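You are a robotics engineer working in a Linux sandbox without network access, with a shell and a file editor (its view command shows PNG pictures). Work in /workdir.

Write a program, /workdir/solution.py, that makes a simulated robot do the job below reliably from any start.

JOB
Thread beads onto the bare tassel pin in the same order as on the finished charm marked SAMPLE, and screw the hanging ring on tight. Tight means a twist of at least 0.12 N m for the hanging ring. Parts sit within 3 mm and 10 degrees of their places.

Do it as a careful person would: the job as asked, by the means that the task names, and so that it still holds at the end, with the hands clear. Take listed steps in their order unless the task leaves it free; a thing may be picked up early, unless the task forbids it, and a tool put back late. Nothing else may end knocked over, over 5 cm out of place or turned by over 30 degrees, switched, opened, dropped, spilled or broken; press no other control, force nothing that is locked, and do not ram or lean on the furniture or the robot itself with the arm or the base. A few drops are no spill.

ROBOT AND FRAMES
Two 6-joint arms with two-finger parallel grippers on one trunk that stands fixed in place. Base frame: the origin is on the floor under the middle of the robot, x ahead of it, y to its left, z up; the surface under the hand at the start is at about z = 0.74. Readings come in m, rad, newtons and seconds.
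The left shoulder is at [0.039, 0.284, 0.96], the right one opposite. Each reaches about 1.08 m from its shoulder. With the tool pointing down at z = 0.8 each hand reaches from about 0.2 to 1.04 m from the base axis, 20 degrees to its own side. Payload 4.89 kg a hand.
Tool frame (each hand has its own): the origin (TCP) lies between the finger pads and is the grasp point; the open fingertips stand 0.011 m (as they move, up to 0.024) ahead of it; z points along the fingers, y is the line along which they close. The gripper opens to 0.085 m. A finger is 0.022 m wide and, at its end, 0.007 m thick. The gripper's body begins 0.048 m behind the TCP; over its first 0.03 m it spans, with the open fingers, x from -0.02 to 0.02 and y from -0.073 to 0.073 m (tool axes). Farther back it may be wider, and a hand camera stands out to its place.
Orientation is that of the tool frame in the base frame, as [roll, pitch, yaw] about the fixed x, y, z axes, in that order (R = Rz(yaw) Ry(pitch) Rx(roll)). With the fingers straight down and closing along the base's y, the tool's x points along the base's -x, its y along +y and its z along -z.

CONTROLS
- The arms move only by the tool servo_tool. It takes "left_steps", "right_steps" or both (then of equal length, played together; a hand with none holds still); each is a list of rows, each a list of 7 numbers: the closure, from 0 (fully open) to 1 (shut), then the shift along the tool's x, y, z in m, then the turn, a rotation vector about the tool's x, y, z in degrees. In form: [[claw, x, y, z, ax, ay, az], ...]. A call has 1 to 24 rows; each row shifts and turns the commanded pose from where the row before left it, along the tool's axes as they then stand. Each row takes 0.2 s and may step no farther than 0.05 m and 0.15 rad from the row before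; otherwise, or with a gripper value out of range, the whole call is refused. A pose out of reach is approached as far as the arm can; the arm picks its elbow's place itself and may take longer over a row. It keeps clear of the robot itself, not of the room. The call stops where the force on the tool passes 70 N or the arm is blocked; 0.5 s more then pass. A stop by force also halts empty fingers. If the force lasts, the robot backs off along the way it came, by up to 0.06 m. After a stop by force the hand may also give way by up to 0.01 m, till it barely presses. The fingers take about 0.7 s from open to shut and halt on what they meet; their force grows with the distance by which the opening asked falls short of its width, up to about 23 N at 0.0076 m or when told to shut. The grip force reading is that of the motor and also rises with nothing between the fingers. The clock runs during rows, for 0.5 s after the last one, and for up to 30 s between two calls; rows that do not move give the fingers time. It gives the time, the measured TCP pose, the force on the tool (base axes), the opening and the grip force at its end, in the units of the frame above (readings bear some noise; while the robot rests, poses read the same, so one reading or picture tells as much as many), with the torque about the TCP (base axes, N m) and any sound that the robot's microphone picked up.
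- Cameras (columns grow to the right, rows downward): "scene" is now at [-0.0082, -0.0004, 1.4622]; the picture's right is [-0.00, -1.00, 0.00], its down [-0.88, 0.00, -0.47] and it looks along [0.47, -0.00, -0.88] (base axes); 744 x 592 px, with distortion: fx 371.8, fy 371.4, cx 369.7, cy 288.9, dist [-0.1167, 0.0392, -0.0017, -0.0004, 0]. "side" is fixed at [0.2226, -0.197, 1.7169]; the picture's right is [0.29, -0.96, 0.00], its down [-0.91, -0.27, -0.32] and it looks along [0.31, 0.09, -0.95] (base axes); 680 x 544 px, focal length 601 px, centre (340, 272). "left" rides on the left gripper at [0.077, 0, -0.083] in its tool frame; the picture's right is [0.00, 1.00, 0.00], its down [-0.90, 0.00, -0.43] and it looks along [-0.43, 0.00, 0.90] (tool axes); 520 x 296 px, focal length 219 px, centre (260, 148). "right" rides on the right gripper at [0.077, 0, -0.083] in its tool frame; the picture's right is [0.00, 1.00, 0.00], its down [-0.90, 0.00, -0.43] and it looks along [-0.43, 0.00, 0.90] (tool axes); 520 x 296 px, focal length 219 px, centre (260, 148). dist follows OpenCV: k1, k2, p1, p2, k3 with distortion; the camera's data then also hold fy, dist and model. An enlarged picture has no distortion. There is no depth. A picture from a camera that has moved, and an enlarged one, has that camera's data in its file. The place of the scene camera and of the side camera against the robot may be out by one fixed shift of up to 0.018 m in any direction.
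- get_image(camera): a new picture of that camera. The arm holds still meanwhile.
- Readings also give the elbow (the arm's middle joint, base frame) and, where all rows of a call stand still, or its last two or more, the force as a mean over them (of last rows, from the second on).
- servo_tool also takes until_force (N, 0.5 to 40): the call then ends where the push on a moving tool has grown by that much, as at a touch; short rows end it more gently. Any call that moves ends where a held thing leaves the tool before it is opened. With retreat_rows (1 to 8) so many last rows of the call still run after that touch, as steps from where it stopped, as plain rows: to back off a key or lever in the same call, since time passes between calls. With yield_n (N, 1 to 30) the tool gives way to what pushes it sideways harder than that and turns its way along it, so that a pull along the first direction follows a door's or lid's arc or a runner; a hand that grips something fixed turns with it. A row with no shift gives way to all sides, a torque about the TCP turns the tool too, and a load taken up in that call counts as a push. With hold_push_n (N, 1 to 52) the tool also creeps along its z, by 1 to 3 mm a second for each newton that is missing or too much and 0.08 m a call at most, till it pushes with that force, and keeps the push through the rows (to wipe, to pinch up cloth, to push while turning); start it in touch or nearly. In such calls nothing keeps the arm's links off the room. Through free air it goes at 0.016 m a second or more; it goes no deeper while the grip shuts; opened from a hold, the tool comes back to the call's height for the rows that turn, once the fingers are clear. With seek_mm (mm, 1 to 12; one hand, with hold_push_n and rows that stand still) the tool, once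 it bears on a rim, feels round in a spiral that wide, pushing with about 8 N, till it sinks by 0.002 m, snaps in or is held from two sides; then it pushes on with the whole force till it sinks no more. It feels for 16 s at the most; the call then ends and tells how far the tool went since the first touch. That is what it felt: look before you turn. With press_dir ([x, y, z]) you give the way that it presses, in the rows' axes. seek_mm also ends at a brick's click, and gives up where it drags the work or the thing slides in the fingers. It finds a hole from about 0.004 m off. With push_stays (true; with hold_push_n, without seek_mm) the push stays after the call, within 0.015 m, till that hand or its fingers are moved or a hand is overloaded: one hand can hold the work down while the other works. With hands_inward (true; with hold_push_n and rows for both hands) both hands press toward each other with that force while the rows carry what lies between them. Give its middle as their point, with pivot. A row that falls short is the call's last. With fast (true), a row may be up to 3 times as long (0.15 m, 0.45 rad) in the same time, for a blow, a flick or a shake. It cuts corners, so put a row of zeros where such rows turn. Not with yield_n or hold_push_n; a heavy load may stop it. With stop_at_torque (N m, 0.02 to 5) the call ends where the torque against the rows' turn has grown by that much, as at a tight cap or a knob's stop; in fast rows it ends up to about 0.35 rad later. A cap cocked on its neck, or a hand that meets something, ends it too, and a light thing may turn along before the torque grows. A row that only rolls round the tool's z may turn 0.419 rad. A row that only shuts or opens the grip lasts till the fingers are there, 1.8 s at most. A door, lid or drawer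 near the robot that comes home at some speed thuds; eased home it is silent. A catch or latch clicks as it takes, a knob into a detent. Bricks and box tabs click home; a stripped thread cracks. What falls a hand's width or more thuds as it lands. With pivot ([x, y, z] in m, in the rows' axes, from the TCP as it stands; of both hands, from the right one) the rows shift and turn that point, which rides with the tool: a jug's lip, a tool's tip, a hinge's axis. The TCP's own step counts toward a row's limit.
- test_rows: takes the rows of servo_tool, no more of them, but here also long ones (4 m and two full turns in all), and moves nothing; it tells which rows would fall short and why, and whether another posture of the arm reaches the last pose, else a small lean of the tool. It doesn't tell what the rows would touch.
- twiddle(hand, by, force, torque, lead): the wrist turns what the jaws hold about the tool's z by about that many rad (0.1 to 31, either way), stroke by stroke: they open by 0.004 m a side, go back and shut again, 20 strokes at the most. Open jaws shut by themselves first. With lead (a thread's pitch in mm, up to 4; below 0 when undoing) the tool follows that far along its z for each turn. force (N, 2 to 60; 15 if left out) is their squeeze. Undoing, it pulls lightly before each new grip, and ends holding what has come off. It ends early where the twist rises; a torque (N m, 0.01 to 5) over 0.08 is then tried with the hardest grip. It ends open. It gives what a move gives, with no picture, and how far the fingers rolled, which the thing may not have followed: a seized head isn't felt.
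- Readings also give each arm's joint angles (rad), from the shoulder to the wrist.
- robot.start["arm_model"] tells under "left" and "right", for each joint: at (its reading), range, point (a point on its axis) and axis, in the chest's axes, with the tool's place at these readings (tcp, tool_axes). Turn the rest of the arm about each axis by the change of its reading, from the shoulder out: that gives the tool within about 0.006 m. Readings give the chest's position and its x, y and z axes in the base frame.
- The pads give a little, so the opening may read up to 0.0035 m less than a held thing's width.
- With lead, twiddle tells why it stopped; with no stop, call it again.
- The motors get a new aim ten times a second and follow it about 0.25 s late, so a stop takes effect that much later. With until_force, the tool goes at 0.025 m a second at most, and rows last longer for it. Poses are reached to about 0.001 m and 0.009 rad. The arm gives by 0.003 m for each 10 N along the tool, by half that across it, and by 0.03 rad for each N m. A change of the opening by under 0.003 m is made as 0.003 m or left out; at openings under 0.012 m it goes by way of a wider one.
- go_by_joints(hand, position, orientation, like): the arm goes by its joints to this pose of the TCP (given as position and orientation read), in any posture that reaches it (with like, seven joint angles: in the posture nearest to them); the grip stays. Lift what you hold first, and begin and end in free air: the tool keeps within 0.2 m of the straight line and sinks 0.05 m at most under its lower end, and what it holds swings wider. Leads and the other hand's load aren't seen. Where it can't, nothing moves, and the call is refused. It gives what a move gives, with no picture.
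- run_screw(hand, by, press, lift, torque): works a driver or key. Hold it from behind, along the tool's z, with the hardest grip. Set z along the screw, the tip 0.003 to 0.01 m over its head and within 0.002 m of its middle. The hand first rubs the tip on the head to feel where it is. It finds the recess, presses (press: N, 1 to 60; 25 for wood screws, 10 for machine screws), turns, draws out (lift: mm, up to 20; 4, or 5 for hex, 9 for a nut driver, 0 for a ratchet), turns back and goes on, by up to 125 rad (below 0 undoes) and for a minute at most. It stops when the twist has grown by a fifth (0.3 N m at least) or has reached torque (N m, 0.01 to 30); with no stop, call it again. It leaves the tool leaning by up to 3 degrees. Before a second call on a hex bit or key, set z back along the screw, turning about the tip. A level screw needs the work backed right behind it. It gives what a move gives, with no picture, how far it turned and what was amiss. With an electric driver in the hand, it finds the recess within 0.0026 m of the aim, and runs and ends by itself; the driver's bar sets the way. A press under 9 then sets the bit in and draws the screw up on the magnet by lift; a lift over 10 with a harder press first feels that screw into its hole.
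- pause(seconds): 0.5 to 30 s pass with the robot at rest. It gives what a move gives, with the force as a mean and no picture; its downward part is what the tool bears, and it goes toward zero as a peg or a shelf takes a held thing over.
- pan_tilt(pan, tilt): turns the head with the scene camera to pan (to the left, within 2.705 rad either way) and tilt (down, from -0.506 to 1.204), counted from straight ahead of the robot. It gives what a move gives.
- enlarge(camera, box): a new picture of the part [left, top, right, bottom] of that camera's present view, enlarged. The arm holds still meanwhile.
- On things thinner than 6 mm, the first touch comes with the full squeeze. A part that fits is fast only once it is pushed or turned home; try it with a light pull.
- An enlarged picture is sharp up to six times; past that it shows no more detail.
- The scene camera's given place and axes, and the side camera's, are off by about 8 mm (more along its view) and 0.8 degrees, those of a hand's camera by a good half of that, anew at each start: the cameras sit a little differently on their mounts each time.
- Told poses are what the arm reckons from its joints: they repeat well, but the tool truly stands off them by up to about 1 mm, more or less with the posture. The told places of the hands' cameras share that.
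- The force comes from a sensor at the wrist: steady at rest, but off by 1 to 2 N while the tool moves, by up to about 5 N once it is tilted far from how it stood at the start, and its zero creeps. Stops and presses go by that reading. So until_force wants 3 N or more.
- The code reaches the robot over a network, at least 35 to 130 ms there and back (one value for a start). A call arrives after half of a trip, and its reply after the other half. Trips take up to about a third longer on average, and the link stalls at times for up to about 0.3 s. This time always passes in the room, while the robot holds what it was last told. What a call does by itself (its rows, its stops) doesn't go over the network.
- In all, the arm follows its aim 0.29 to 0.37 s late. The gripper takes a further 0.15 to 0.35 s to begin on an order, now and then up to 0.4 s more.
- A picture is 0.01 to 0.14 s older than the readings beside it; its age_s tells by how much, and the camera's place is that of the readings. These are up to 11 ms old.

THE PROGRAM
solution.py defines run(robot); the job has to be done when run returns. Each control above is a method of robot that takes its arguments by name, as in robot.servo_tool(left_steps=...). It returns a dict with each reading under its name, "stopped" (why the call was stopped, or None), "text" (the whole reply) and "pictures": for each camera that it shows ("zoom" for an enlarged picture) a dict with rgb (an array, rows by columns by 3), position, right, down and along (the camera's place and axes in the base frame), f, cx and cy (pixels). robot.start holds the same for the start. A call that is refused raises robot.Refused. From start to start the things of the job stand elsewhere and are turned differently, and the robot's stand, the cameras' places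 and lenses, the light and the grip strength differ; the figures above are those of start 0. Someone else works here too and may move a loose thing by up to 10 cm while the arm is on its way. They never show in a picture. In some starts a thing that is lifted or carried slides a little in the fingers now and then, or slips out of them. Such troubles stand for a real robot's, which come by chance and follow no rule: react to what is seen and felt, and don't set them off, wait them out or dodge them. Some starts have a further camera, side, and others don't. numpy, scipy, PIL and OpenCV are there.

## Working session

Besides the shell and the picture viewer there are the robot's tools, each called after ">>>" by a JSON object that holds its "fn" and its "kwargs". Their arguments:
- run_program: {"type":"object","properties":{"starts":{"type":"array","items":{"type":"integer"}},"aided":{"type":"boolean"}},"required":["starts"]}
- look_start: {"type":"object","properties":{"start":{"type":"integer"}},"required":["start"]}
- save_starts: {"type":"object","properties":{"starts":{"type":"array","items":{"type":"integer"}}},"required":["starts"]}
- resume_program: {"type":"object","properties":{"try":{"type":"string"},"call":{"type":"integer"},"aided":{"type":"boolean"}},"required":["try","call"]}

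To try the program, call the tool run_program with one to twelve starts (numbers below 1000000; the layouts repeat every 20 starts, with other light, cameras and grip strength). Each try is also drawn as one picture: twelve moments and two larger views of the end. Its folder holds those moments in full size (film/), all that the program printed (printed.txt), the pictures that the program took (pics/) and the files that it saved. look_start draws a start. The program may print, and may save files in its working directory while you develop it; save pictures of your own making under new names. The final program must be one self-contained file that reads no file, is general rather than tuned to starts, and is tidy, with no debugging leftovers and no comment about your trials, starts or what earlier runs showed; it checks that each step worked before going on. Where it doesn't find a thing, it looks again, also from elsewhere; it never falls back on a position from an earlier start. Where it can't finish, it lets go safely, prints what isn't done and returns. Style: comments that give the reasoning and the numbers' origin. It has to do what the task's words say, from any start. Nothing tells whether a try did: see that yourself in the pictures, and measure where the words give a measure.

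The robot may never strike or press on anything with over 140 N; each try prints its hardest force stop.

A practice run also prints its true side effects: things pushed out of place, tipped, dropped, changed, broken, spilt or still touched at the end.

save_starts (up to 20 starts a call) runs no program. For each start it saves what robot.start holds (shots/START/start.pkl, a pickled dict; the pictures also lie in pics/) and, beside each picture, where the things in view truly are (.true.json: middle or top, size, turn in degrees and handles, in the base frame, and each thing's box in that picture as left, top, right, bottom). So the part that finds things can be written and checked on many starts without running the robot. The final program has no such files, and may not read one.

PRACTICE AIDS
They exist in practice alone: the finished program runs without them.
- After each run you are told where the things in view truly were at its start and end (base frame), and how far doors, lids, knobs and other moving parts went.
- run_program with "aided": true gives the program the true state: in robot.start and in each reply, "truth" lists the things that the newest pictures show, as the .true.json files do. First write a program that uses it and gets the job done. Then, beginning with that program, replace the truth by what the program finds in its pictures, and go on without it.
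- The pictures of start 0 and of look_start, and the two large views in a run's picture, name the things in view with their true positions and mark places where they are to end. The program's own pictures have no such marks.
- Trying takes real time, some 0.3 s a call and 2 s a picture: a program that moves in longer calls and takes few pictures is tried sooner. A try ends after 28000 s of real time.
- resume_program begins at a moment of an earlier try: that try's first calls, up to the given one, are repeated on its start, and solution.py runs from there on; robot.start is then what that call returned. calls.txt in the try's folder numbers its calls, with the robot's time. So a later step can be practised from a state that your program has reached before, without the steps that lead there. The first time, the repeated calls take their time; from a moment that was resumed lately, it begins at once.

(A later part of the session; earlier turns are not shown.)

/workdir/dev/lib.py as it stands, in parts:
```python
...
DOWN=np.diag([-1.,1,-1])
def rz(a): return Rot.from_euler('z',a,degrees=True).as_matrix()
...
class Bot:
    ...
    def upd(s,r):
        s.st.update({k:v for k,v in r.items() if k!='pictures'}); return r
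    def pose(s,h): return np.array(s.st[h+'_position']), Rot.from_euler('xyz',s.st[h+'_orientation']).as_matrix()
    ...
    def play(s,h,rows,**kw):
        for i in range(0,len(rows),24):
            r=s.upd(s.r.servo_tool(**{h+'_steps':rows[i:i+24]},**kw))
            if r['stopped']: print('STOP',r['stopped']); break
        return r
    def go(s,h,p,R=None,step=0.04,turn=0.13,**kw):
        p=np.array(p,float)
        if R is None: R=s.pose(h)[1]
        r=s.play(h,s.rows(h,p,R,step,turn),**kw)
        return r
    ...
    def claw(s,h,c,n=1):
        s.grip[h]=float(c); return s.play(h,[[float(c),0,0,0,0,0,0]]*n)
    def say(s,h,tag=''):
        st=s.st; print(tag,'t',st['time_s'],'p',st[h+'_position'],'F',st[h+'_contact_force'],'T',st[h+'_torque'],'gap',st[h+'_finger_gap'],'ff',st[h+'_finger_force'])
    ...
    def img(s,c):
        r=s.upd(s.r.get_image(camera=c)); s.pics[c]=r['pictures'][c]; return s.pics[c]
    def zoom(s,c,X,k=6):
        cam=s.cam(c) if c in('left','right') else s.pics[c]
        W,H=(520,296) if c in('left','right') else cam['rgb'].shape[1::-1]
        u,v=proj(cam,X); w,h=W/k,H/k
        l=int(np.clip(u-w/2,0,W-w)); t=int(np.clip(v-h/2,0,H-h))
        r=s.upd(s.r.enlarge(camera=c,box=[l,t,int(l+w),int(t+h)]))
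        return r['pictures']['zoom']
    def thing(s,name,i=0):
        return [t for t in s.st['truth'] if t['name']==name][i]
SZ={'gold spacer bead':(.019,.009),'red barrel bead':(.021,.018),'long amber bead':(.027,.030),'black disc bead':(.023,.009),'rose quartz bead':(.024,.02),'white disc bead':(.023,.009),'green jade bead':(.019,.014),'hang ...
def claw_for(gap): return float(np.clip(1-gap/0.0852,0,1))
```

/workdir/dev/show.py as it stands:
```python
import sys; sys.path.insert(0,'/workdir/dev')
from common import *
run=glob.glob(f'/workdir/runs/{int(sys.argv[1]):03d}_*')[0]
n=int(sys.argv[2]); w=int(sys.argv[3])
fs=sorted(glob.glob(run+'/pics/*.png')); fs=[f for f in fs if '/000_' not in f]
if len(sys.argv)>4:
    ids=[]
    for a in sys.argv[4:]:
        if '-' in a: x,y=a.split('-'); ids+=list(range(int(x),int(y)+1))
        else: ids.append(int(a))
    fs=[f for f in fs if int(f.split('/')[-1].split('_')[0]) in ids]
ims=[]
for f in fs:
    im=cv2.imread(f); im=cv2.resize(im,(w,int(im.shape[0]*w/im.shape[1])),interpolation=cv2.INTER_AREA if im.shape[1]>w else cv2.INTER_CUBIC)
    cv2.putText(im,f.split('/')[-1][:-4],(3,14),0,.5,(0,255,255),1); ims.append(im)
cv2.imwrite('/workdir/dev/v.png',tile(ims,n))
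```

View /workdir/dev/v.png

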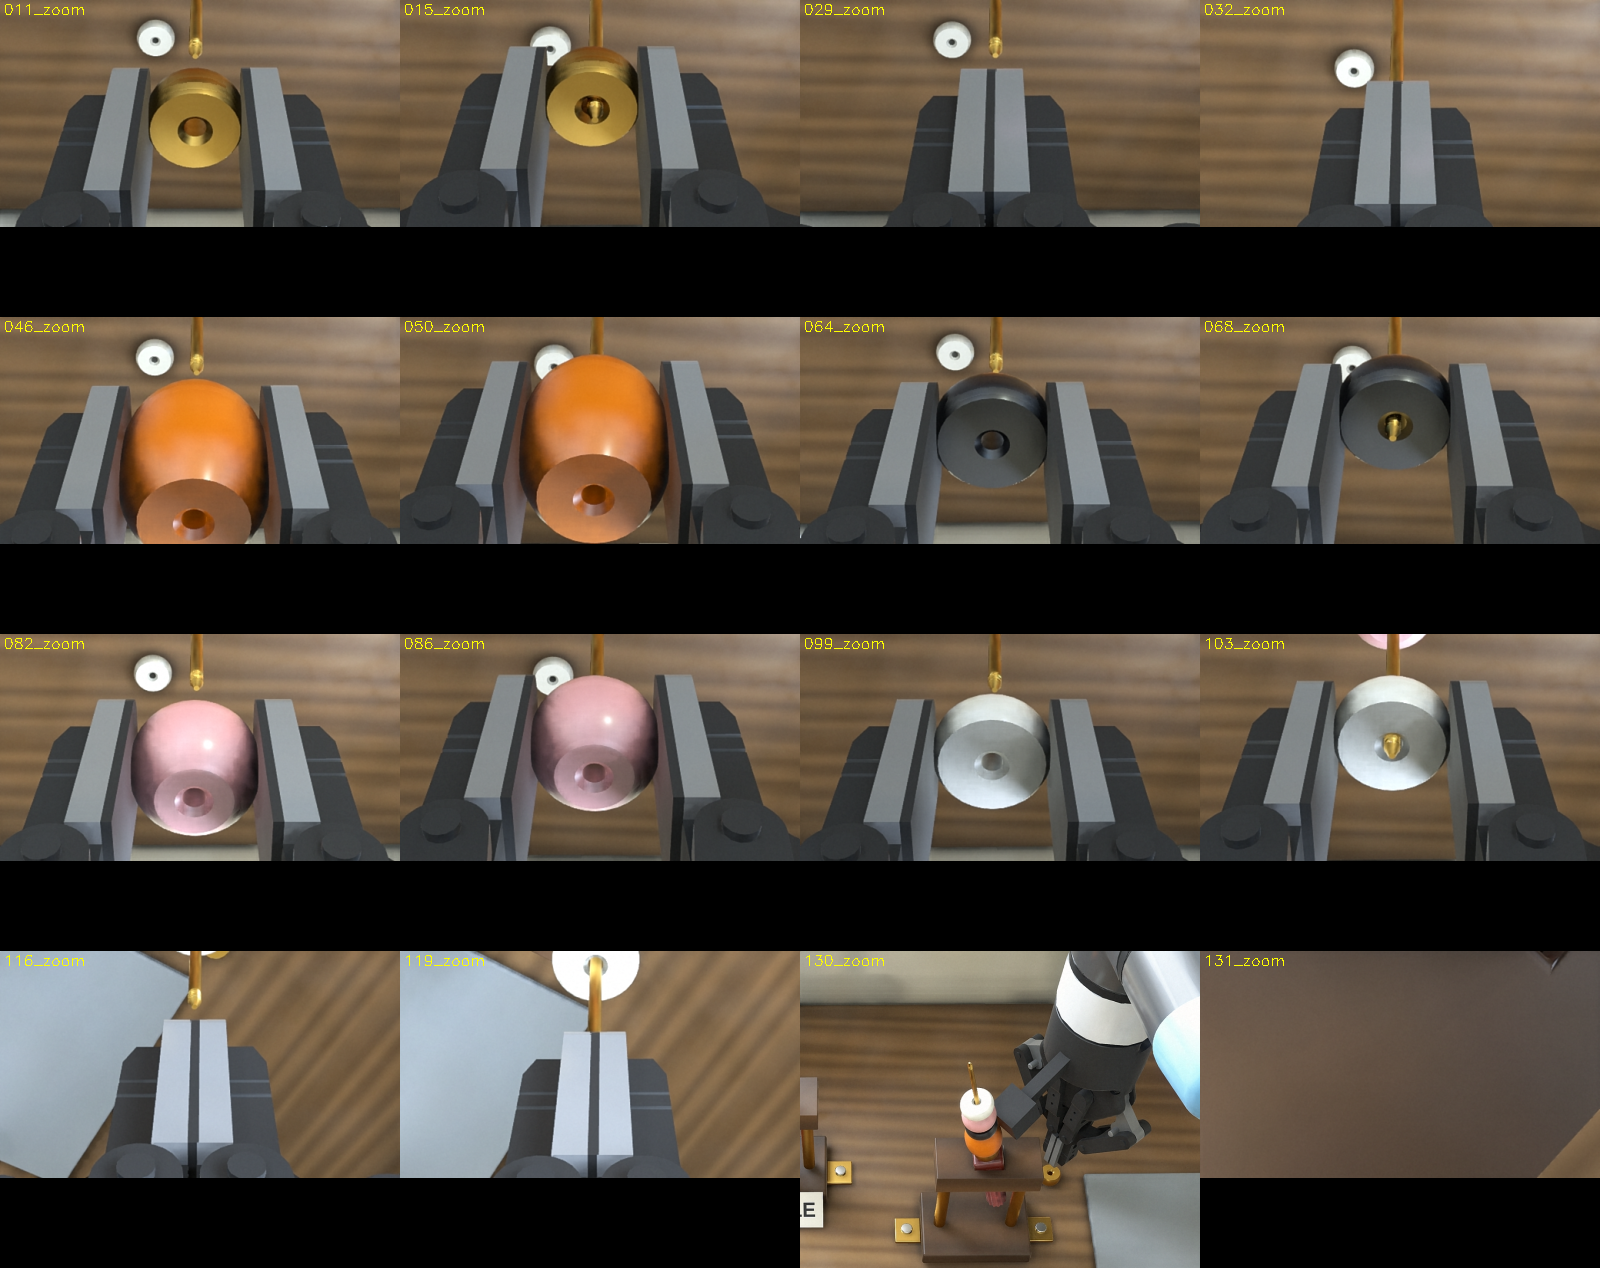

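```bash
cd /workdir; cat > solution.py <<'EOF'
import sys; sys.path.insert(0,'/workdir/dev')
from lib import *
def run(robot):
    b=Bot(robot)
    T=list(robot.start['truth'])
    pin=np.array(b.thing('tassel pin')['centre']); pin[2]=0.977
    stack=0.853
    h='right'
    b.go('left',[0.4,0.45,1.15],DOWN)
    for name,i,yaw in (('gold spacer bead',0,0),('red barrel bead',0,80),('long amber bead',0,0),('black disc bead',0,0),('rose quartz bead',0,0),('white disc bead',0,0),('green jade bead',0,0),('gold spacer bead',1,70),('hanging ring',0,6)):
        bead=np.array([t for t in T if t['name']==name][i]['centre']); D,H=SZ[name]
        R=rz(yaw)@DOWN
        b.grip[h]=claw_for(D+0.012)
        p=np.array([bead[0],bead[1],1.07]); b.go(h,p,R)
        if 'green' in name:
            b.img('scene'); bead=np.array(b.thing(name)['centre']); print('green',bead)
            if bead[0]>0.46: R=rz(-90)@DOWN
            p=np.array([bead[0],bead[1],1.07]); b.go(h,p,R)
        p[2]=0.80; b.go(h,p,R)
        if 'ring' in name:
            b.zoom(h,bead,6); break
        p[2]=0.74+0.0243+0.0005; b.go(h,p,R,step=0.005)
        b.claw(h,1.0); b.say(h,name)
        off=p[2]-0.74
        r=b.go(h,[p[0],p[1],1.07],R)
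        if r['stopped']: continue
        R=DOWN
        p=pin+[0,0,off+0.05]; b.go(h,p,R); 
        b.go(h,pin+[0,0,off+0.003],R,step=0.01)
        z=max(stack+off+0.002,0.977-0.04)
        b.go(h,[pin[0],pin[1],z],R,step=0.004,until_force=4); b.say(h,'down')
        r=b.claw(h,claw_for(D+0.012))
        b.go(h,[pin[0],pin[1],1.07],R)
        stack+=H
    b.zoom('scene',pin-[0,0,0.04],6)
    print('.'*1500)
EOF
```

```text
(no output)
```

>>> {"fn": "run_program", "kwargs": {"starts": [0], "aided": true}}

```text
start 0: the program ran to its end; ended at 155 s after 87 calls; force stops 0; side effects: bead quartz on the floor; picture: runs/005_start0/film.png
truly, at the start (base frame, m): gold spacer bead middle [0.332, 0.024, 0.744], turned 106.0 degrees; red barrel bead middle [0.232, -0.222, 0.749], turned 159.0 degrees; long amber bead middle [0.344, -0.104, 0.755], turned -123.0 degrees; black disc bead middle [0.294, -0.096, 0.744], turned 155.0 degrees; rose quartz bead middle [0.243, -0.102, 0.75], turned -45.0 degrees; white disc bead middle [0.557, -0.137, 0.744], turned -44.0 degrees; green jade bead middle [0.432, 0.132, 0.747], turned -100.0 degrees; gold spacer bead middle [0.49, -0.181, 0.744], turned -105.0 degrees; hanging ring middle [0.322, -0.162, 0.757], turned 96.0 degrees; finished charm middle [0.498, 0.06, 0.885], turned -90.0 degrees; tassel pin middle [0.438, -0.11, 0.871], turned -90.0 degrees; purple amethyst bead middle [0.396, -0.365, 0.756], turned 90.0 degrees; bead board middle [0.398, -0.305, 0.743], turned -90.0 degrees; rubber band tin middle [0.473, 0.29, 0.761], turned -93.0 degrees; blue barrel bead middle [0.334, -0.302, 0.755], turned 90.0 degrees; paper clip box middle [0.378, 0.29, 0.76], turned -86.0 degrees
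truly, at the end (base frame, m): gold spacer bead middle [0.439, -0.11, 0.856], turned 108.0 degrees; red barrel bead middle [0.232, -0.222, 0.749], turned 159.0 degrees; long amber bead middle [0.228, -0.048, 0.752], turned -77.0 degrees; black disc bead middle [0.439, -0.11, 0.865], turned 164.0 degrees; rose quartz bead middle [0.605, -0.568, 0.01], turned 148.0 degrees; white disc bead middle [0.438, -0.11, 0.874], turned -42.0 degrees; green jade bead middle [0.353, 0.071, 0.747], turned -100.0 degrees; gold spacer bead middle [0.439, -0.11, 0.883], turned -171.0 degrees; hanging ring middle [0.322, -0.162, 0.757], turned 96.0 degrees; tassel pin middle [0.438, -0.11, 0.871], turned -90.0 degrees; blue barrel bead middle [0.334, -0.302, 0.755], turned 90.0 degrees; bead board middle [0.398, -0.305, 0.743], turned -90.0 degrees; purple amethyst bead middle [0.396, -0.365, 0.756], turned 90.0 degrees; finished charm middle [0.498, 0.06, 0.885], turned -90.0 degrees; mini stapler middle [0.378, 0.42, 0.763], turned -96.0 degrees; memo block middle [0.473, 0.425, 0.762], turned -88.0 degrees
was asked; the commanded pose now lies on the row's line, as far along as the tool got
down t 91.8 p [0.4375, -0.1104, 1.0011] F [0.5, 0.7, 1.3] T [-0.11, 0.06, 0.0] gap 0.0 ff 16.7
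white disc bead t 101.7 p [0.5575, -0.137, 0.7644] F [-0.7, 0.6, 0.3] T [-0.08, -0.1, 0.0] gap 0.0228 ff 22.9
down t 109.9 p [0.4383, -0.1106, 0.966] F [0.2, 0.3, 0.1] T [-0.04, 0.02, 0.0] gap 0.0228 ff 23.7
green [0.432 0.132 0.747]
green jade bead t 121.2 p [0.4323, 0.1318, 0.7657] F [0.5, 0.2, 0.1] T [-0.04, 0.06, 0.0] gap 0.0 ff 18.1
STOP stopped in row 3 (right hand): the force on the tool changed by as much as was asked; the commanded pose now lies on the row's line, as far along as the tool got
down t 128.6 p [0.4384, -0.1099, 1.0011] F [0.0, 0.4, 0.6] T [-0.08, 0.01, 0.01] gap 0.0 ff 18.6
gold spacer bead t 139.8 p [0.4912, -0.1821, 0.7654] F [-1.6, -5.9, 5.2] T [0.47, -0.19, 0.49] gap 0.0187 ff 22.8
down t 148.3 p [0.438, -0.1103, 0.9888] F [0.0, 0.0, -0.1] T [0.0, -0.01, 0.01] gap 0.0175 ff 23.1
............................................................................................................................................................................................................................................................................................................................................................................................................................................................................................................................................................................................................................................................................................................................................................................................................................................................................................................................................................................................................................................................................................................................................................................................................................................................................................................................................................................................................................................................................................................................................................
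```

```bash
cd /workdir; head -12 runs/005_start0/printed.txt | cut -c1-200; python3 dev/show.py 5 2 600
```

```text
gold spacer bead t 11.1 p [0.3321, 0.023, 0.7648] F [0.0, 0.3, -0.1] T [-0.05, 0.01, 0.01] gap 0.0175 ff 22.8
down t 21.1 p [0.4384, -0.1091, 0.9363] F [-0.1, -0.3, -0.2] T [0.02, -0.02, 0.0] gap 0.0175 ff 22.4
red barrel bead t 31.1 p [0.2316, -0.222, 0.804] F [0.6, 0.2, 0.4] T [-0.03, 0.08, 0.0] gap 0.0 ff 18.3
STOP stopped in row 3 (right hand): the force on the tool changed by as much as was asked; the commanded pose now lies on the row's line, as far along as the tool got
down t 39.0 p [0.4378, -0.11, 1.0009] F [-0.4, 0.0, 0.4] T [-0.02, -0.05, -0.01] gap 0.0 ff 19.5
long amber bead t 48.5 p [0.3436, -0.1045, 0.7653] F [-0.5, 0.2, 0.4] T [-0.06, -0.07, 0.0] gap 0.0259 ff 22.8
STOP stopped in row 3 (right hand): the held thing left the tool; the commanded pose is now the measured one
STOP stopped in row 3 (right hand): the force on the tool changed by as much as was asked; the commanded pose now lies on the row's line, as far along as the tool got
down t 54.9 p [0.4383, -0.1102, 1.0007] F [0.2, 0.5, 0.8] T [-0.08, 0.03, 0.01] gap 0.0 ff 19.1
black disc bead t 64.9 p [0.2942, -0.0963, 0.7641] F [0.1, 0.3, 1.1] T [-0.02, 0.01, 0.01] gap 0.0211 ff 22.5
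down t 74.5 p [0.4374, -0.1097, 0.9378] F [0.3, 0.5, -0.1] T [-0.09, 0.02, -0.01] gap 0.0211 ff 22.8
rose quartz bead t 84.9 p [0.2426, -0.1021, 0.7653] F [-0.3, 0.5, -0.7] T [-0.07, -0.05, 0.0] gap 0.0 ff 16.7
```

View /workdir/runs/005_start0/film.png

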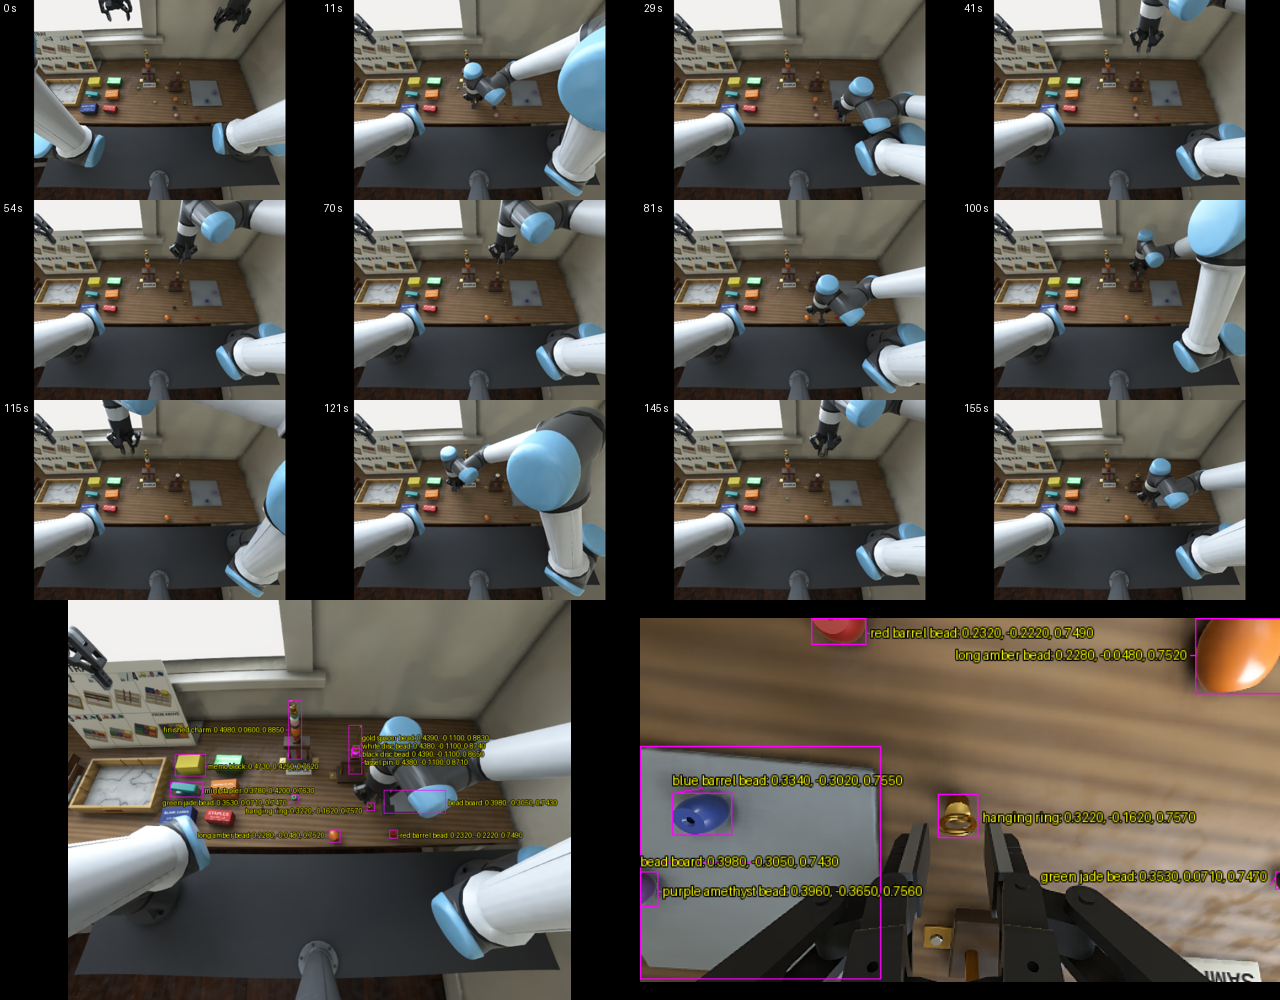

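```bash
cd /workdir; cat > solution.py <<'EOF'
import sys; sys.path.insert(0,'/workdir/dev')
from lib import *
def run(robot):
    b=Bot(robot); h='right'
    b.upd(robot.pause(seconds=0.5))
    pin=np.array([0.438,-0.11,0.977]); ring=np.array([0.322,-0.162,0.74])
    b.grip[h]=claw_for(0.032)
    R=rz(6)@DOWN
    b.go(h,ring+[0.03,0,0.06],R); b.zoom(h,ring+[0,0,0.017],5)
    b.go(h,ring+[0.0,0,0.08],R)
    R=rz(96)@DOWN
    b.go(h,ring+[0,0,0.08],R)
    b.go(h,ring+[0,0,0.0243+0.004],R,step=0.005); b.zoom(h,ring+[0,0,0.017],4)
    b.claw(h,1); b.say(h,'ring'); b.zoom(h,ring+[0,0,0.017],4)
    off=b.pose(h)[0][2]-0.74
    b.go(h,ring+[0,0,0.33],R,step=0.02)
    R=rz(160)@DOWN
    b.go(h,pin+[0,0,off+0.02],R); b.go(h,pin+[0,0,off+0.02],R); b.zoom(h,pin+[0,0,0.02],4)
    print(b.st["right joints allow a turn about the tool's z of"], 'off',off)
    b.go(h,pin+[0,0,off-0.01],R,step=0.001,until_force=3); b.say(h,'touch')
    for k in range(4):
        r=b.play(h,[[1,0,0,0,0,0,15]]*4,hold_push_n=3,stop_at_torque=0.1); b.say(h,'turn')
    print(r['text'])
    b.zoom(h,pin+[0,0,0.01],4)
EOF
```

```text
(no output)
```

>>> {"fn": "resume_program", "kwargs": {"try": "runs/005_start0", "call": 87, "aided": true}}

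```text
start 0: the program ran to its end; ended at 186 s after 20 calls; force stops 0; side effects: bead quartz on the floor; charm ring is still touched; picture: runs/006_start0/film.png
truly, at the start (base frame, m): gold spacer bead middle [0.332, 0.024, 0.744], turned 106.0 degrees; red barrel bead middle [0.232, -0.222, 0.749], turned 159.0 degrees; long amber bead middle [0.344, -0.104, 0.755], turned -123.0 degrees; black disc bead middle [0.294, -0.096, 0.744], turned 155.0 degrees; rose quartz bead middle [0.243, -0.102, 0.75], turned -45.0 degrees; white disc bead middle [0.557, -0.137, 0.744], turned -44.0 degrees; green jade bead middle [0.432, 0.132, 0.747], turned -100.0 degrees; gold spacer bead middle [0.49, -0.181, 0.744], turned -105.0 degrees; hanging ring middle [0.322, -0.162, 0.757], turned 96.0 degrees; finished charm middle [0.498, 0.06, 0.885], turned -90.0 degrees; tassel pin middle [0.438, -0.11, 0.871], turned -90.0 degrees; purple amethyst bead middle [0.396, -0.365, 0.756], turned 90.0 degrees; bead board middle [0.398, -0.305, 0.743], turned -90.0 degrees; rubber band tin middle [0.473, 0.29, 0.761], turned -93.0 degrees; blue barrel bead middle [0.334, -0.302, 0.755], turned 90.0 degrees; paper clip box middle [0.378, 0.29, 0.76], turned -86.0 degrees
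truly, at the end (base frame, m): gold spacer bead middle [0.438, -0.11, 0.856], turned 106.0 degrees; red barrel bead middle [0.232, -0.222, 0.749], turned 159.0 degrees; long amber bead middle [0.228, -0.048, 0.752], turned -77.0 degrees; black disc bead middle [0.438, -0.11, 0.865], turned 161.0 degrees; rose quartz bead middle [0.605, -0.568, 0.01], turned 148.0 degrees; white disc bead middle [0.438, -0.11, 0.874], turned -45.0 degrees; green jade bead middle [0.353, 0.071, 0.747], turned -100.0 degrees; gold spacer bead middle [0.438, -0.11, 0.883], turned -173.0 degrees; hanging ring middle [0.438, -0.11, 0.99], turned -79.0 degrees; tassel pin middle [0.438, -0.11, 0.871], turned -92.0 degrees; finished charm middle [0.498, 0.06, 0.885], turned -90.0 degrees; bead board middle [0.398, -0.305, 0.743], turned -90.0 degrees; blue barrel bead middle [0.334, -0.302, 0.755], turned 90.0 degrees; purple amethyst bead middle [0.396, -0.365, 0.756], turned 90.0 degrees; mini stapler middle [0.378, 0.42, 0.763], turned -96.0 degrees; memo block middle [0.473, 0.425, 0.762], turned -88.0 degrees
ring t 166.0 p [0.3218, -0.1619, 0.7682] F [0.5, 0.1, -0.4] T [-0.02, 0.06, 0.0] gap 0.0149 ff 23.2
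[5.411, -0.524] off 0.028200000000000003
STOP stopped in row 3 (right hand): the force on the tool changed by as much as was asked; the commanded pose now lies on the row's line, as far along as the tool got
touch t 180.1 p [0.4384, -0.1099, 1.0018] F [-0.5, 0.6, 0.5] T [-0.1, -0.06, 0.01] gap 0.0149 ff 22.7
turn t 181.6 p [0.4382, -0.11, 1.0016] F [0.0, -0.1, 3.1] T [-0.02, 0.06, 0.02] gap 0.0149 ff 22.9
turn t 183.1 p [0.4381, -0.11, 1.0015] F [0.1, 0.1, 2.8] T [-0.01, 0.05, 0.03] gap 0.0149 ff 23.0
turn t 184.8 p [0.4379, -0.11, 1.0013] F [-0.2, 0.4, 2.4] T [-0.07, -0.01, 0.03] gap 0.0149 ff 22.5
turn t 186.3 p [0.4378, -0.1097, 1.0009] F [-0.1, 0.4, 3.0] T [-0.07, 0.01, 0.02] gap 0.0149 ff 22.6
time_s: 186.3
left_position: [0.4001, 0.4492, 1.1501]
left_orientation: [3.141, 0.0, -3.142]
left_contact_force: [0.2, 0.5, 0.7]
left_torque: [-0.07, 0.04, -0.01]
left_finger_gap: 0.0852
left_finger_force: 0.0
left_joint angles: [-0.489, -0.424, 0.0, 1.88, 1.456, 1.571, -0.489]
left_elbow: [-0.0907, 0.332, 1.347]
right_position: [0.4378, -0.1097, 1.0009]
right_orientation: [-3.14, 0.003, 1.747]
right_contact_force: [-0.1, 0.4, 3.0]
right_torque: [-0.07, 0.01, 0.02]
right_finger_gap: 0.0149
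right_finger_force: 22.6
right_joint angles: [0.412, 0.012, 0.0, 1.927, 1.939, 1.574, 1.806]
right_elbow: [0.0621, -0.411, 1.385]
right joints allow a turn about the tool's z of: [1.222, -4.712]
chest position: [-0.0, 0.0001, 0.96]
chest axes: [[1.0, 0.0, 0.0], [0.0, 1.0, 0.0], [0.0, 0.0, 1.0]]
head pan, tilt: [-0.005, 1.08]
```

```bash
cd /workdir; tail -3 runs/006_start0/calls.txt; ls runs/006_start0/pics | head -30 | tr '\n' ' '; python3 dev/show.py 6 3 520; cat > solution.py <<'EOF'
import sys; sys.path.insert(0,'/workdir/dev')
from lib import *
def run(robot):
    b=Bot(robot); h='right'; b.grip[h]=1
    b.upd(robot.pause(seconds=0.5))
    def ring(): 
        t=b.thing('hanging ring'); return t['centre'],t['yaw'],t['tilt'],t['foot_top_z'],b.thing('tassel pin')['yaw']
    for s in range(6):
        b.claw(h,claw_for(0.034))
        b.play(h,[[b.grip[h],0,0,0,0,0,-22.5]]*8)
        b.claw(h,1)
        stop=False
        for k in range(2):
            r=b.play(h,[[1,0,0,0,0,0,7.5]]*12,hold_push_n=3,stop_at_torque=0.1); b.say(h,'turn'); print(ring())
            if r['stopped']: stop=True;break
        if stop: break
    for k in range(8):
        r=b.play(h,[[1,0,0,0,0,0,1.5]]*2+[[1,0,0,0,0,0,0]]*3); b.say(h,'nudge'); print(ring(), b.st['right_orientation'])
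EOF
```

```text
105 184.8 s servo_tool
106 186.3 s servo_tool
107 186.4 s enlarge
112_zoom.json 112_zoom.png 115_zoom.json 115_zoom.png 120_zoom.json 120_zoom.png 122_zoom.json 122_zoom.png 127_zoom.json 127_zoom.png 135_zoom.json 135_zoom.png 
```

View /workdir/dev/v.png

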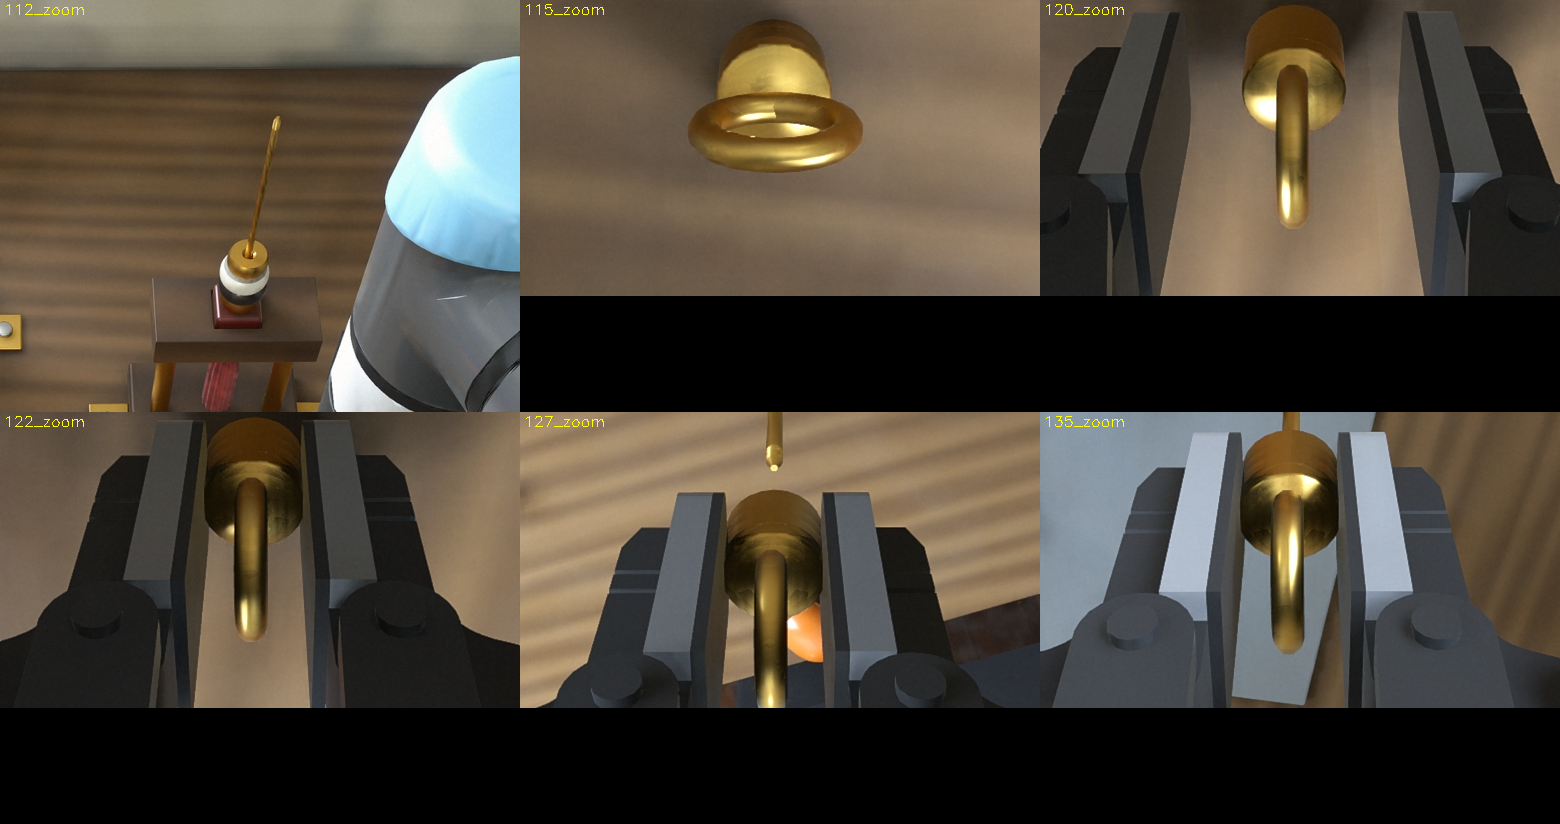

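>>> {"fn": "resume_program", "kwargs": {"try": "runs/006_start0", "call": 107, "aided": true}}

```text
start 0: the program ran to its end; ended at 270 s after 39 calls; force stops 0; side effects: bead quartz on the floor; charm ring is still touched; picture: runs/007_start0/film.png
truly, at the start (base frame, m): gold spacer bead middle [0.332, 0.024, 0.744], turned 106.0 degrees; red barrel bead middle [0.232, -0.222, 0.749], turned 159.0 degrees; long amber bead middle [0.344, -0.104, 0.755], turned -123.0 degrees; black disc bead middle [0.294, -0.096, 0.744], turned 155.0 degrees; rose quartz bead middle [0.243, -0.102, 0.75], turned -45.0 degrees; white disc bead middle [0.557, -0.137, 0.744], turned -44.0 degrees; green jade bead middle [0.432, 0.132, 0.747], turned -100.0 degrees; gold spacer bead middle [0.49, -0.181, 0.744], turned -105.0 degrees; hanging ring middle [0.322, -0.162, 0.757], turned 96.0 degrees; finished charm middle [0.498, 0.06, 0.885], turned -90.0 degrees; tassel pin middle [0.438, -0.11, 0.871], turned -90.0 degrees; purple amethyst bead middle [0.396, -0.365, 0.756], turned 90.0 degrees; bead board middle [0.398, -0.305, 0.743], turned -90.0 degrees; rubber band tin middle [0.473, 0.29, 0.761], turned -93.0 degrees; blue barrel bead middle [0.334, -0.302, 0.755], turned 90.0 degrees; paper clip box middle [0.378, 0.29, 0.76], turned -86.0 degrees
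truly, at the end (base frame, m): red barrel bead middle [0.232, -0.222, 0.749], turned 159.0 degrees; long amber bead middle [0.228, -0.048, 0.752], turned -77.0 degrees; black disc bead middle [0.438, -0.11, 0.865], turned 161.0 degrees; white disc bead middle [0.438, -0.11, 0.874], turned -45.0 degrees; green jade bead middle [0.353, 0.071, 0.747], turned -100.0 degrees; gold spacer bead middle [0.438, -0.11, 0.883], turned -173.0 degrees; hanging ring middle [0.438, -0.11, 0.987], turned -103.0 degrees; tassel pin middle [0.438, -0.11, 0.871], turned -92.0 degrees; finished charm middle [0.498, 0.06, 0.885], turned -90.0 degrees; bead board middle [0.398, -0.305, 0.743], turned -90.0 degrees; blue barrel bead middle [0.334, -0.302, 0.755], turned 90.0 degrees; purple amethyst bead middle [0.396, -0.365, 0.756], turned 90.0 degrees; mini stapler middle [0.378, 0.42, 0.763], turned -96.0 degrees; memo block middle [0.473, 0.425, 0.762], turned -88.0 degrees; blank card box middle [0.283, 0.42, 0.76], turned -87.0 degrees; paper clip box middle [0.378, 0.29, 0.76], turned -86.0 degrees
1098, 0.9968] F [-0.2, -0.3, 3.1] T [-0.02, 0.02, 0.02] gap 0.0149 ff 22.8
([0.438, -0.11, 0.989], 100.0, 0, [0.972, 1.006], -92.0)
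turn t 229.6 p [0.4383, -0.1097, 0.9949] F [-0.2, -0.1, 4.5] T [-0.07, 0.09, 0.02] gap 0.0149 ff 22.2
([0.438, -0.11, 0.989], 10.0, 0, [0.971, 1.006], -92.0)
turn t 232.7 p [0.4383, -0.1096, 0.9946] F [0.1, 0.6, 5.3] T [-0.14, 0.12, 0.02] gap 0.0149 ff 23.2
([0.438, -0.11, 0.988], -80.0, 0, [0.971, 1.006], -92.0)
turn t 241.5 p [0.4381, -0.1095, 0.9928] F [0.3, 0.8, 2.3] T [-0.16, 0.07, 0.02] gap 0.0149 ff 22.8
([0.438, -0.11, 0.988], -169.0, 0, [0.971, 1.006], -92.0)
turn t 244.6 p [0.4382, -0.1097, 0.9927] F [0.1, -0.2, 3.0] T [-0.03, 0.06, 0.02] gap 0.0149 ff 23.0
([0.438, -0.11, 0.988], 101.0, 0, [0.971, 1.005], -92.0)
turn t 252.8 p [0.4383, -0.1097, 0.9916] F [0.0, 0.3, 5.2] T [-0.09, 0.07, 0.02] gap 0.0149 ff 22.7
([0.438, -0.11, 0.988], 11.0, 0, [0.97, 1.005], -92.0)
turn t 255.9 p [0.4382, -0.11, 0.9913] F [0.3, 0.4, 1.7] T [-0.07, 0.06, 0.03] gap 0.0149 ff 23.1
([0.438, -0.11, 0.987], -79.0, 0, [0.97, 1.005], -92.0)
nudge t 257.6 p [0.4381, -0.1099, 0.9913] F [0.3, 0.5, 2.3] T [-0.09, 0.07, 0.01] gap 0.0149 ff 21.8
([0.438, -0.11, 0.987], -82.0, 0, [0.97, 1.005], -92.0) [3.138, 0.0, 1.695]
nudge t 259.3 p [0.4381, -0.1099, 0.9913] F [0.5, -0.4, 2.6] T [0.03, 0.09, 0.02] gap 0.0149 ff 22.8
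([0.438, -0.11, 0.987], -85.0, 0, [0.97, 1.005], -92.0) [3.138, 0.002, 1.646]
nudge t 261.0 p [0.4381, -0.1099, 0.9912] F [-0.1, 0.3, 2.9] T [-0.07, -0.01, 0.02] gap 0.0149 ff 22.9
([0.438, -0.11, 0.987], -88.0, 0, [0.97, 1.005], -92.0) [3.138, 0.002, 1.592]
nudge t 262.7 p [0.438, -0.1099, 0.9912] F [0.5, 0.4, 2.5] T [-0.06, 0.09, 0.02] gap 0.0149 ff 22.7
([0.438, -0.11, 0.987], -91.0, 0, [0.97, 1.005], -92.0) [3.138, 0.002, 1.543]
nudge t 264.4 p [0.438, -0.1099, 0.9912] F [0.0, 0.4, 2.5] T [-0.07, 0.03, 0.02] gap 0.0149 ff 23.2
([0.438, -0.11, 0.987], -94.0, 0, [0.97, 1.005], -92.0) [3.138, 0.002, 1.485]
nudge t 266.1 p [0.438, -0.1099, 0.9912] F [0.8, -0.1, 2.1] T [0.0, 0.14, 0.02] gap 0.0149 ff 23.2
([0.438, -0.11, 0.987], -97.0, 0, [0.97, 1.005], -92.0) [3.138, 0.002, 1.436]
nudge t 267.8 p [0.438, -0.1099, 0.9912] F [0.6, 0.2, 2.6] T [-0.04, 0.09, 0.02] gap 0.0149 ff 22.5
([0.438, -0.11, 0.987], -100.0, 0, [0.97, 1.005], -92.0) [3.138, 0.002, 1.383]
nudge t 269.5 p [0.438, -0.1099, 0.9912] F [0.3, -0.2, 2.9] T [0.02, 0.06, 0.02] gap 0.0149 ff 22.4
([0.438, -0.11, 0.987], -103.0, 0, [0.97, 1.005], -92.0) [3.138, 0.002, 1.333]
```

```bash
cd /workdir; tail -1 runs/007_start0/calls.txt; cat > solution.py <<'EOF'
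import sys; sys.path.insert(0,'/workdir/dev')
from lib import *
def run(robot):
    b=Bot(robot); h='right'; b.grip[h]=1
    b.upd(robot.pause(seconds=0.5))
    def ring(): 
        t=b.thing('hanging ring'); return t['centre'],t['yaw'],t['tilt'],t['foot_top_z'],b.thing('tassel pin')['yaw']
    for s in range(8):
        b.claw(h,claw_for(0.034))
        b.play(h,[[b.grip[h],0,0,0,0,0,-22.5]]*8)
        b.claw(h,1)
        r=b.play(h,[[1,0,0,0.001/48,0,0,7.5]]*24,stop_at_torque=0.08); b.say(h,'turn'); print(ring())
        if r['stopped']: break
    for k in range(10):
        r=b.play(h,[[1,0,0,0,0,0,1.5]]*2+[[1,0,0,0,0,0,0]]*3); print(b.st['right_torque'],ring(), b.st['right_orientation'][2], [k for k in r if 'sound' in k or 'heard' in k])
EOF
```

```text
146 269.5 s servo_tool
```

>>> {"fn": "resume_program", "kwargs": {"try": "runs/007_start0", "call": 146, "aided": true}}

```text
start 0: the program ran to its end; ended at 296 s after 15 calls; force stops 0; side effects: bead quartz on the floor; charm ring is still touched; picture: runs/008_start0/film.png
truly, at the start (base frame, m): gold spacer bead middle [0.332, 0.024, 0.744], turned 106.0 degrees; red barrel bead middle [0.232, -0.222, 0.749], turned 159.0 degrees; long amber bead middle [0.344, -0.104, 0.755], turned -123.0 degrees; black disc bead middle [0.294, -0.096, 0.744], turned 155.0 degrees; rose quartz bead middle [0.243, -0.102, 0.75], turned -45.0 degrees; white disc bead middle [0.557, -0.137, 0.744], turned -44.0 degrees; green jade bead middle [0.432, 0.132, 0.747], turned -100.0 degrees; gold spacer bead middle [0.49, -0.181, 0.744], turned -105.0 degrees; hanging ring middle [0.322, -0.162, 0.757], turned 96.0 degrees; finished charm middle [0.498, 0.06, 0.885], turned -90.0 degrees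; tassel pin middle [0.438, -0.11, 0.871], turned -90.0 degrees; purple amethyst bead middle [0.396, -0.365, 0.756], turned 90.0 degrees; bead board middle [0.398, -0.305, 0.743], turned -90.0 degrees; rubber band tin middle [0.473, 0.29, 0.761], turned -93.0 degrees; blue barrel bead middle [0.334, -0.302, 0.755], turned 90.0 degrees; paper clip box middle [0.378, 0.29, 0.76], turned -86.0 degrees
truly, at the end (base frame, m): red barrel bead middle [0.232, -0.222, 0.749], turned 159.0 degrees; long amber bead middle [0.228, -0.048, 0.752], turned -77.0 degrees; black disc bead middle [0.438, -0.11, 0.865], turned 161.0 degrees; white disc bead middle [0.438, -0.11, 0.874], turned -45.0 degrees; green jade bead middle [0.353, 0.071, 0.747], turned -100.0 degrees; gold spacer bead middle [0.438, -0.11, 0.883], turned -174.0 degrees; hanging ring middle [0.438, -0.11, 0.987], turned 167.0 degrees; tassel pin middle [0.438, -0.11, 0.871], turned -93.0 degrees; finished charm middle [0.498, 0.06, 0.885], turned -90.0 degrees; bead board middle [0.398, -0.305, 0.743], turned -90.0 degrees; blue barrel bead middle [0.334, -0.302, 0.755], turned 90.0 degrees; purple amethyst bead middle [0.396, -0.365, 0.756], turned 90.0 degrees; mini stapler middle [0.378, 0.42, 0.763], turned -96.0 degrees; memo block middle [0.473, 0.425, 0.762], turned -88.0 degrees; blank card box middle [0.283, 0.42, 0.76], turned -87.0 degrees; paper clip box middle [0.378, 0.29, 0.76], turned -86.0 degrees
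STOP stopped in row 13 (right hand): the torque grew by the amount asked; the commanded pose is now the measured one
turn t 278.8 p [0.4378, -0.1099, 0.9898] F [0.5, 0.3, -0.3] T [-0.06, 0.06, -0.08] gap 0.0149 ff 22.3
([0.438, -0.11, 0.987], 179.0, 0, [0.97, 1.005], -88.0)
[-0.04, 0.09, 0.0] ([0.438, -0.11, 0.987], 176.0, 0, [0.97, 1.004], -90.0) 2.948 []
[-0.05, -0.01, 0.06] ([0.438, -0.11, 0.987], 174.0, 0, [0.97, 1.004], -92.0) 2.901 []
[0.02, 0.03, 0.06] ([0.438, -0.11, 0.987], 174.0, 0, [0.97, 1.004], -92.0) 2.845 []
[-0.03, 0.04, 0.04] ([0.438, -0.11, 0.987], 174.0, 0, [0.97, 1.004], -92.0) 2.792 []
[-0.03, 0.04, 0.04] ([0.438, -0.11, 0.987], 174.0, 0, [0.97, 1.004], -92.0) 2.738 []
[-0.01, 0.16, 0.05] ([0.438, -0.11, 0.987], 174.0, 0, [0.97, 1.004], -92.0) 2.691 []
[-0.04, 0.02, 0.09] ([0.438, -0.11, 0.987], 173.0, 0, [0.97, 1.004], -92.0) 2.633 []
[-0.14, 0.06, 0.11] ([0.438, -0.11, 0.987], 171.0, 0, [0.97, 1.004], -92.0) 2.587 []
[0.02, 0.05, 0.12] ([0.438, -0.11, 0.987], 169.0, 0, [0.97, 1.004], -92.0) 2.533 []
[-0.01, 0.08, 0.13] ([0.438, -0.11, 0.987], 167.0, 0, [0.97, 1.004], -93.0) 2.478 []
```

```bash
cd /workdir; tail -1 runs/008_start0/calls.txt; cat > solution.py <<'EOF'
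import sys; sys.path.insert(0,'/workdir/dev')
from lib import *
def run(robot):
    b=Bot(robot); h='right'; b.grip[h]=1
    b.upd(robot.pause(seconds=0.5))
    def ring(): 
        t=b.thing('hanging ring'); return t['yaw'],b.thing('tassel pin')['yaw']
    for k in range(22):
        r=b.play(h,[[1,0,0,0,0,0,2]]*2+[[1,0,0,0,0,0,0]]*3); print(b.st['right_torque'][2],ring(), round(np.degrees(b.st['right_orientation'][2])), b.st['right_finger_gap'],[k+str(r[k]) for k in r if k not in robot.start and 'mean' not in k and 'allow' not in k and 'left' not in k and 'right' not in k and 'chest' not in k and 'head' not in k and 'time' not in k])
        if k in (0,10,21): b.zoom(h,[0.438,-0.11,0.987],4)
EOF
```

```text
161 295.9 s servo_tool
```

>>> {"fn": "resume_program", "kwargs": {"try": "runs/008_start0", "call": 161, "aided": true}}

```text
start 0: the program ran to its end; ended at 335 s after 26 calls; force stops 0; side effects: bead quartz on the floor; charm ring is still touched; picture: runs/009_start0/film.png
truly, at the start (base frame, m): gold spacer bead middle [0.332, 0.024, 0.744], turned 106.0 degrees; red barrel bead middle [0.232, -0.222, 0.749], turned 159.0 degrees; long amber bead middle [0.344, -0.104, 0.755], turned -123.0 degrees; black disc bead middle [0.294, -0.096, 0.744], turned 155.0 degrees; rose quartz bead middle [0.243, -0.102, 0.75], turned -45.0 degrees; white disc bead middle [0.557, -0.137, 0.744], turned -44.0 degrees; green jade bead middle [0.432, 0.132, 0.747], turned -100.0 degrees; gold spacer bead middle [0.49, -0.181, 0.744], turned -105.0 degrees; hanging ring middle [0.322, -0.162, 0.757], turned 96.0 degrees; finished charm middle [0.498, 0.06, 0.885], turned -90.0 degrees; tassel pin middle [0.438, -0.11, 0.871],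 turned -90.0 degrees; purple amethyst bead middle [0.396, -0.365, 0.756], turned 90.0 degrees; bead board middle [0.398, -0.305, 0.743], turned -90.0 degrees; rubber band tin middle [0.473, 0.29, 0.761], turned -93.0 degrees; blue barrel bead middle [0.334, -0.302, 0.755], turned 90.0 degrees; paper clip box middle [0.378, 0.29, 0.76], turned -86.0 degrees
truly, at the end (base frame, m): red barrel bead middle [0.232, -0.222, 0.749], turned 159.0 degrees; long amber bead middle [0.228, -0.048, 0.752], turned -77.0 degrees; black disc bead middle [0.438, -0.11, 0.866], turned 161.0 degrees; white disc bead middle [0.438, -0.11, 0.875], turned -45.0 degrees; green jade bead middle [0.353, 0.071, 0.747], turned -100.0 degrees; gold spacer bead middle [0.438, -0.11, 0.884], turned -173.0 degrees; hanging ring middle [0.438, -0.11, 0.987], turned 158.0 degrees; tassel pin middle [0.438, -0.11, 0.871], turned -92.0 degrees; finished charm middle [0.498, 0.06, 0.885], turned -90.0 degrees; bead board middle [0.398, -0.305, 0.743], turned -90.0 degrees; blue barrel bead middle [0.334, -0.302, 0.755], turned 90.0 degrees; purple amethyst bead middle [0.396, -0.365, 0.756], turned 90.0 degrees; mini stapler middle [0.378, 0.42, 0.763], turned -96.0 degrees; memo block middle [0.473, 0.425, 0.762], turned -88.0 degrees; blank card box middle [0.283, 0.42, 0.76], turned -87.0 degrees; paper clip box middle [0.378, 0.29, 0.76], turned -86.0 degrees
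0.13 (165.0, -93.0) 138 0.0144 []
0.14 (164.0, -93.0) 134 0.0144 []
0.15 (164.0, -93.0) 130 0.0149 []
0.13 (164.0, -93.0) 126 0.0149 []
0.12 (164.0, -92.0) 122 0.0149 []
0.12 (164.0, -92.0) 118 0.0149 []
0.16 (160.0, -93.0) 114 0.0149 []
0.17 (158.0, -93.0) 110 0.0149 []
0.24 (157.0, -93.0) 107 0.0149 []
0.32 (157.0, -93.0) 102 0.0156 []
0.28 (157.0, -93.0) 98 0.0161 []
0.26 (157.0, -93.0) 94 0.0163 []
0.24 (157.0, -93.0) 90 0.0168 []
0.22 (157.0, -93.0) 86 0.0173 []
0.21 (158.0, -93.0) 82 0.0175 []
0.17 (158.0, -93.0) 78 0.018 []
0.16 (158.0, -93.0) 74 0.018 []
0.13 (158.0, -93.0) 70 0.018 []
0.11 (158.0, -92.0) 66 0.018 []
0.09 (158.0, -92.0) 62 0.018 []
0.06 (158.0, -92.0) 58 0.018 []
0.04 (158.0, -92.0) 54 0.0175 []
```

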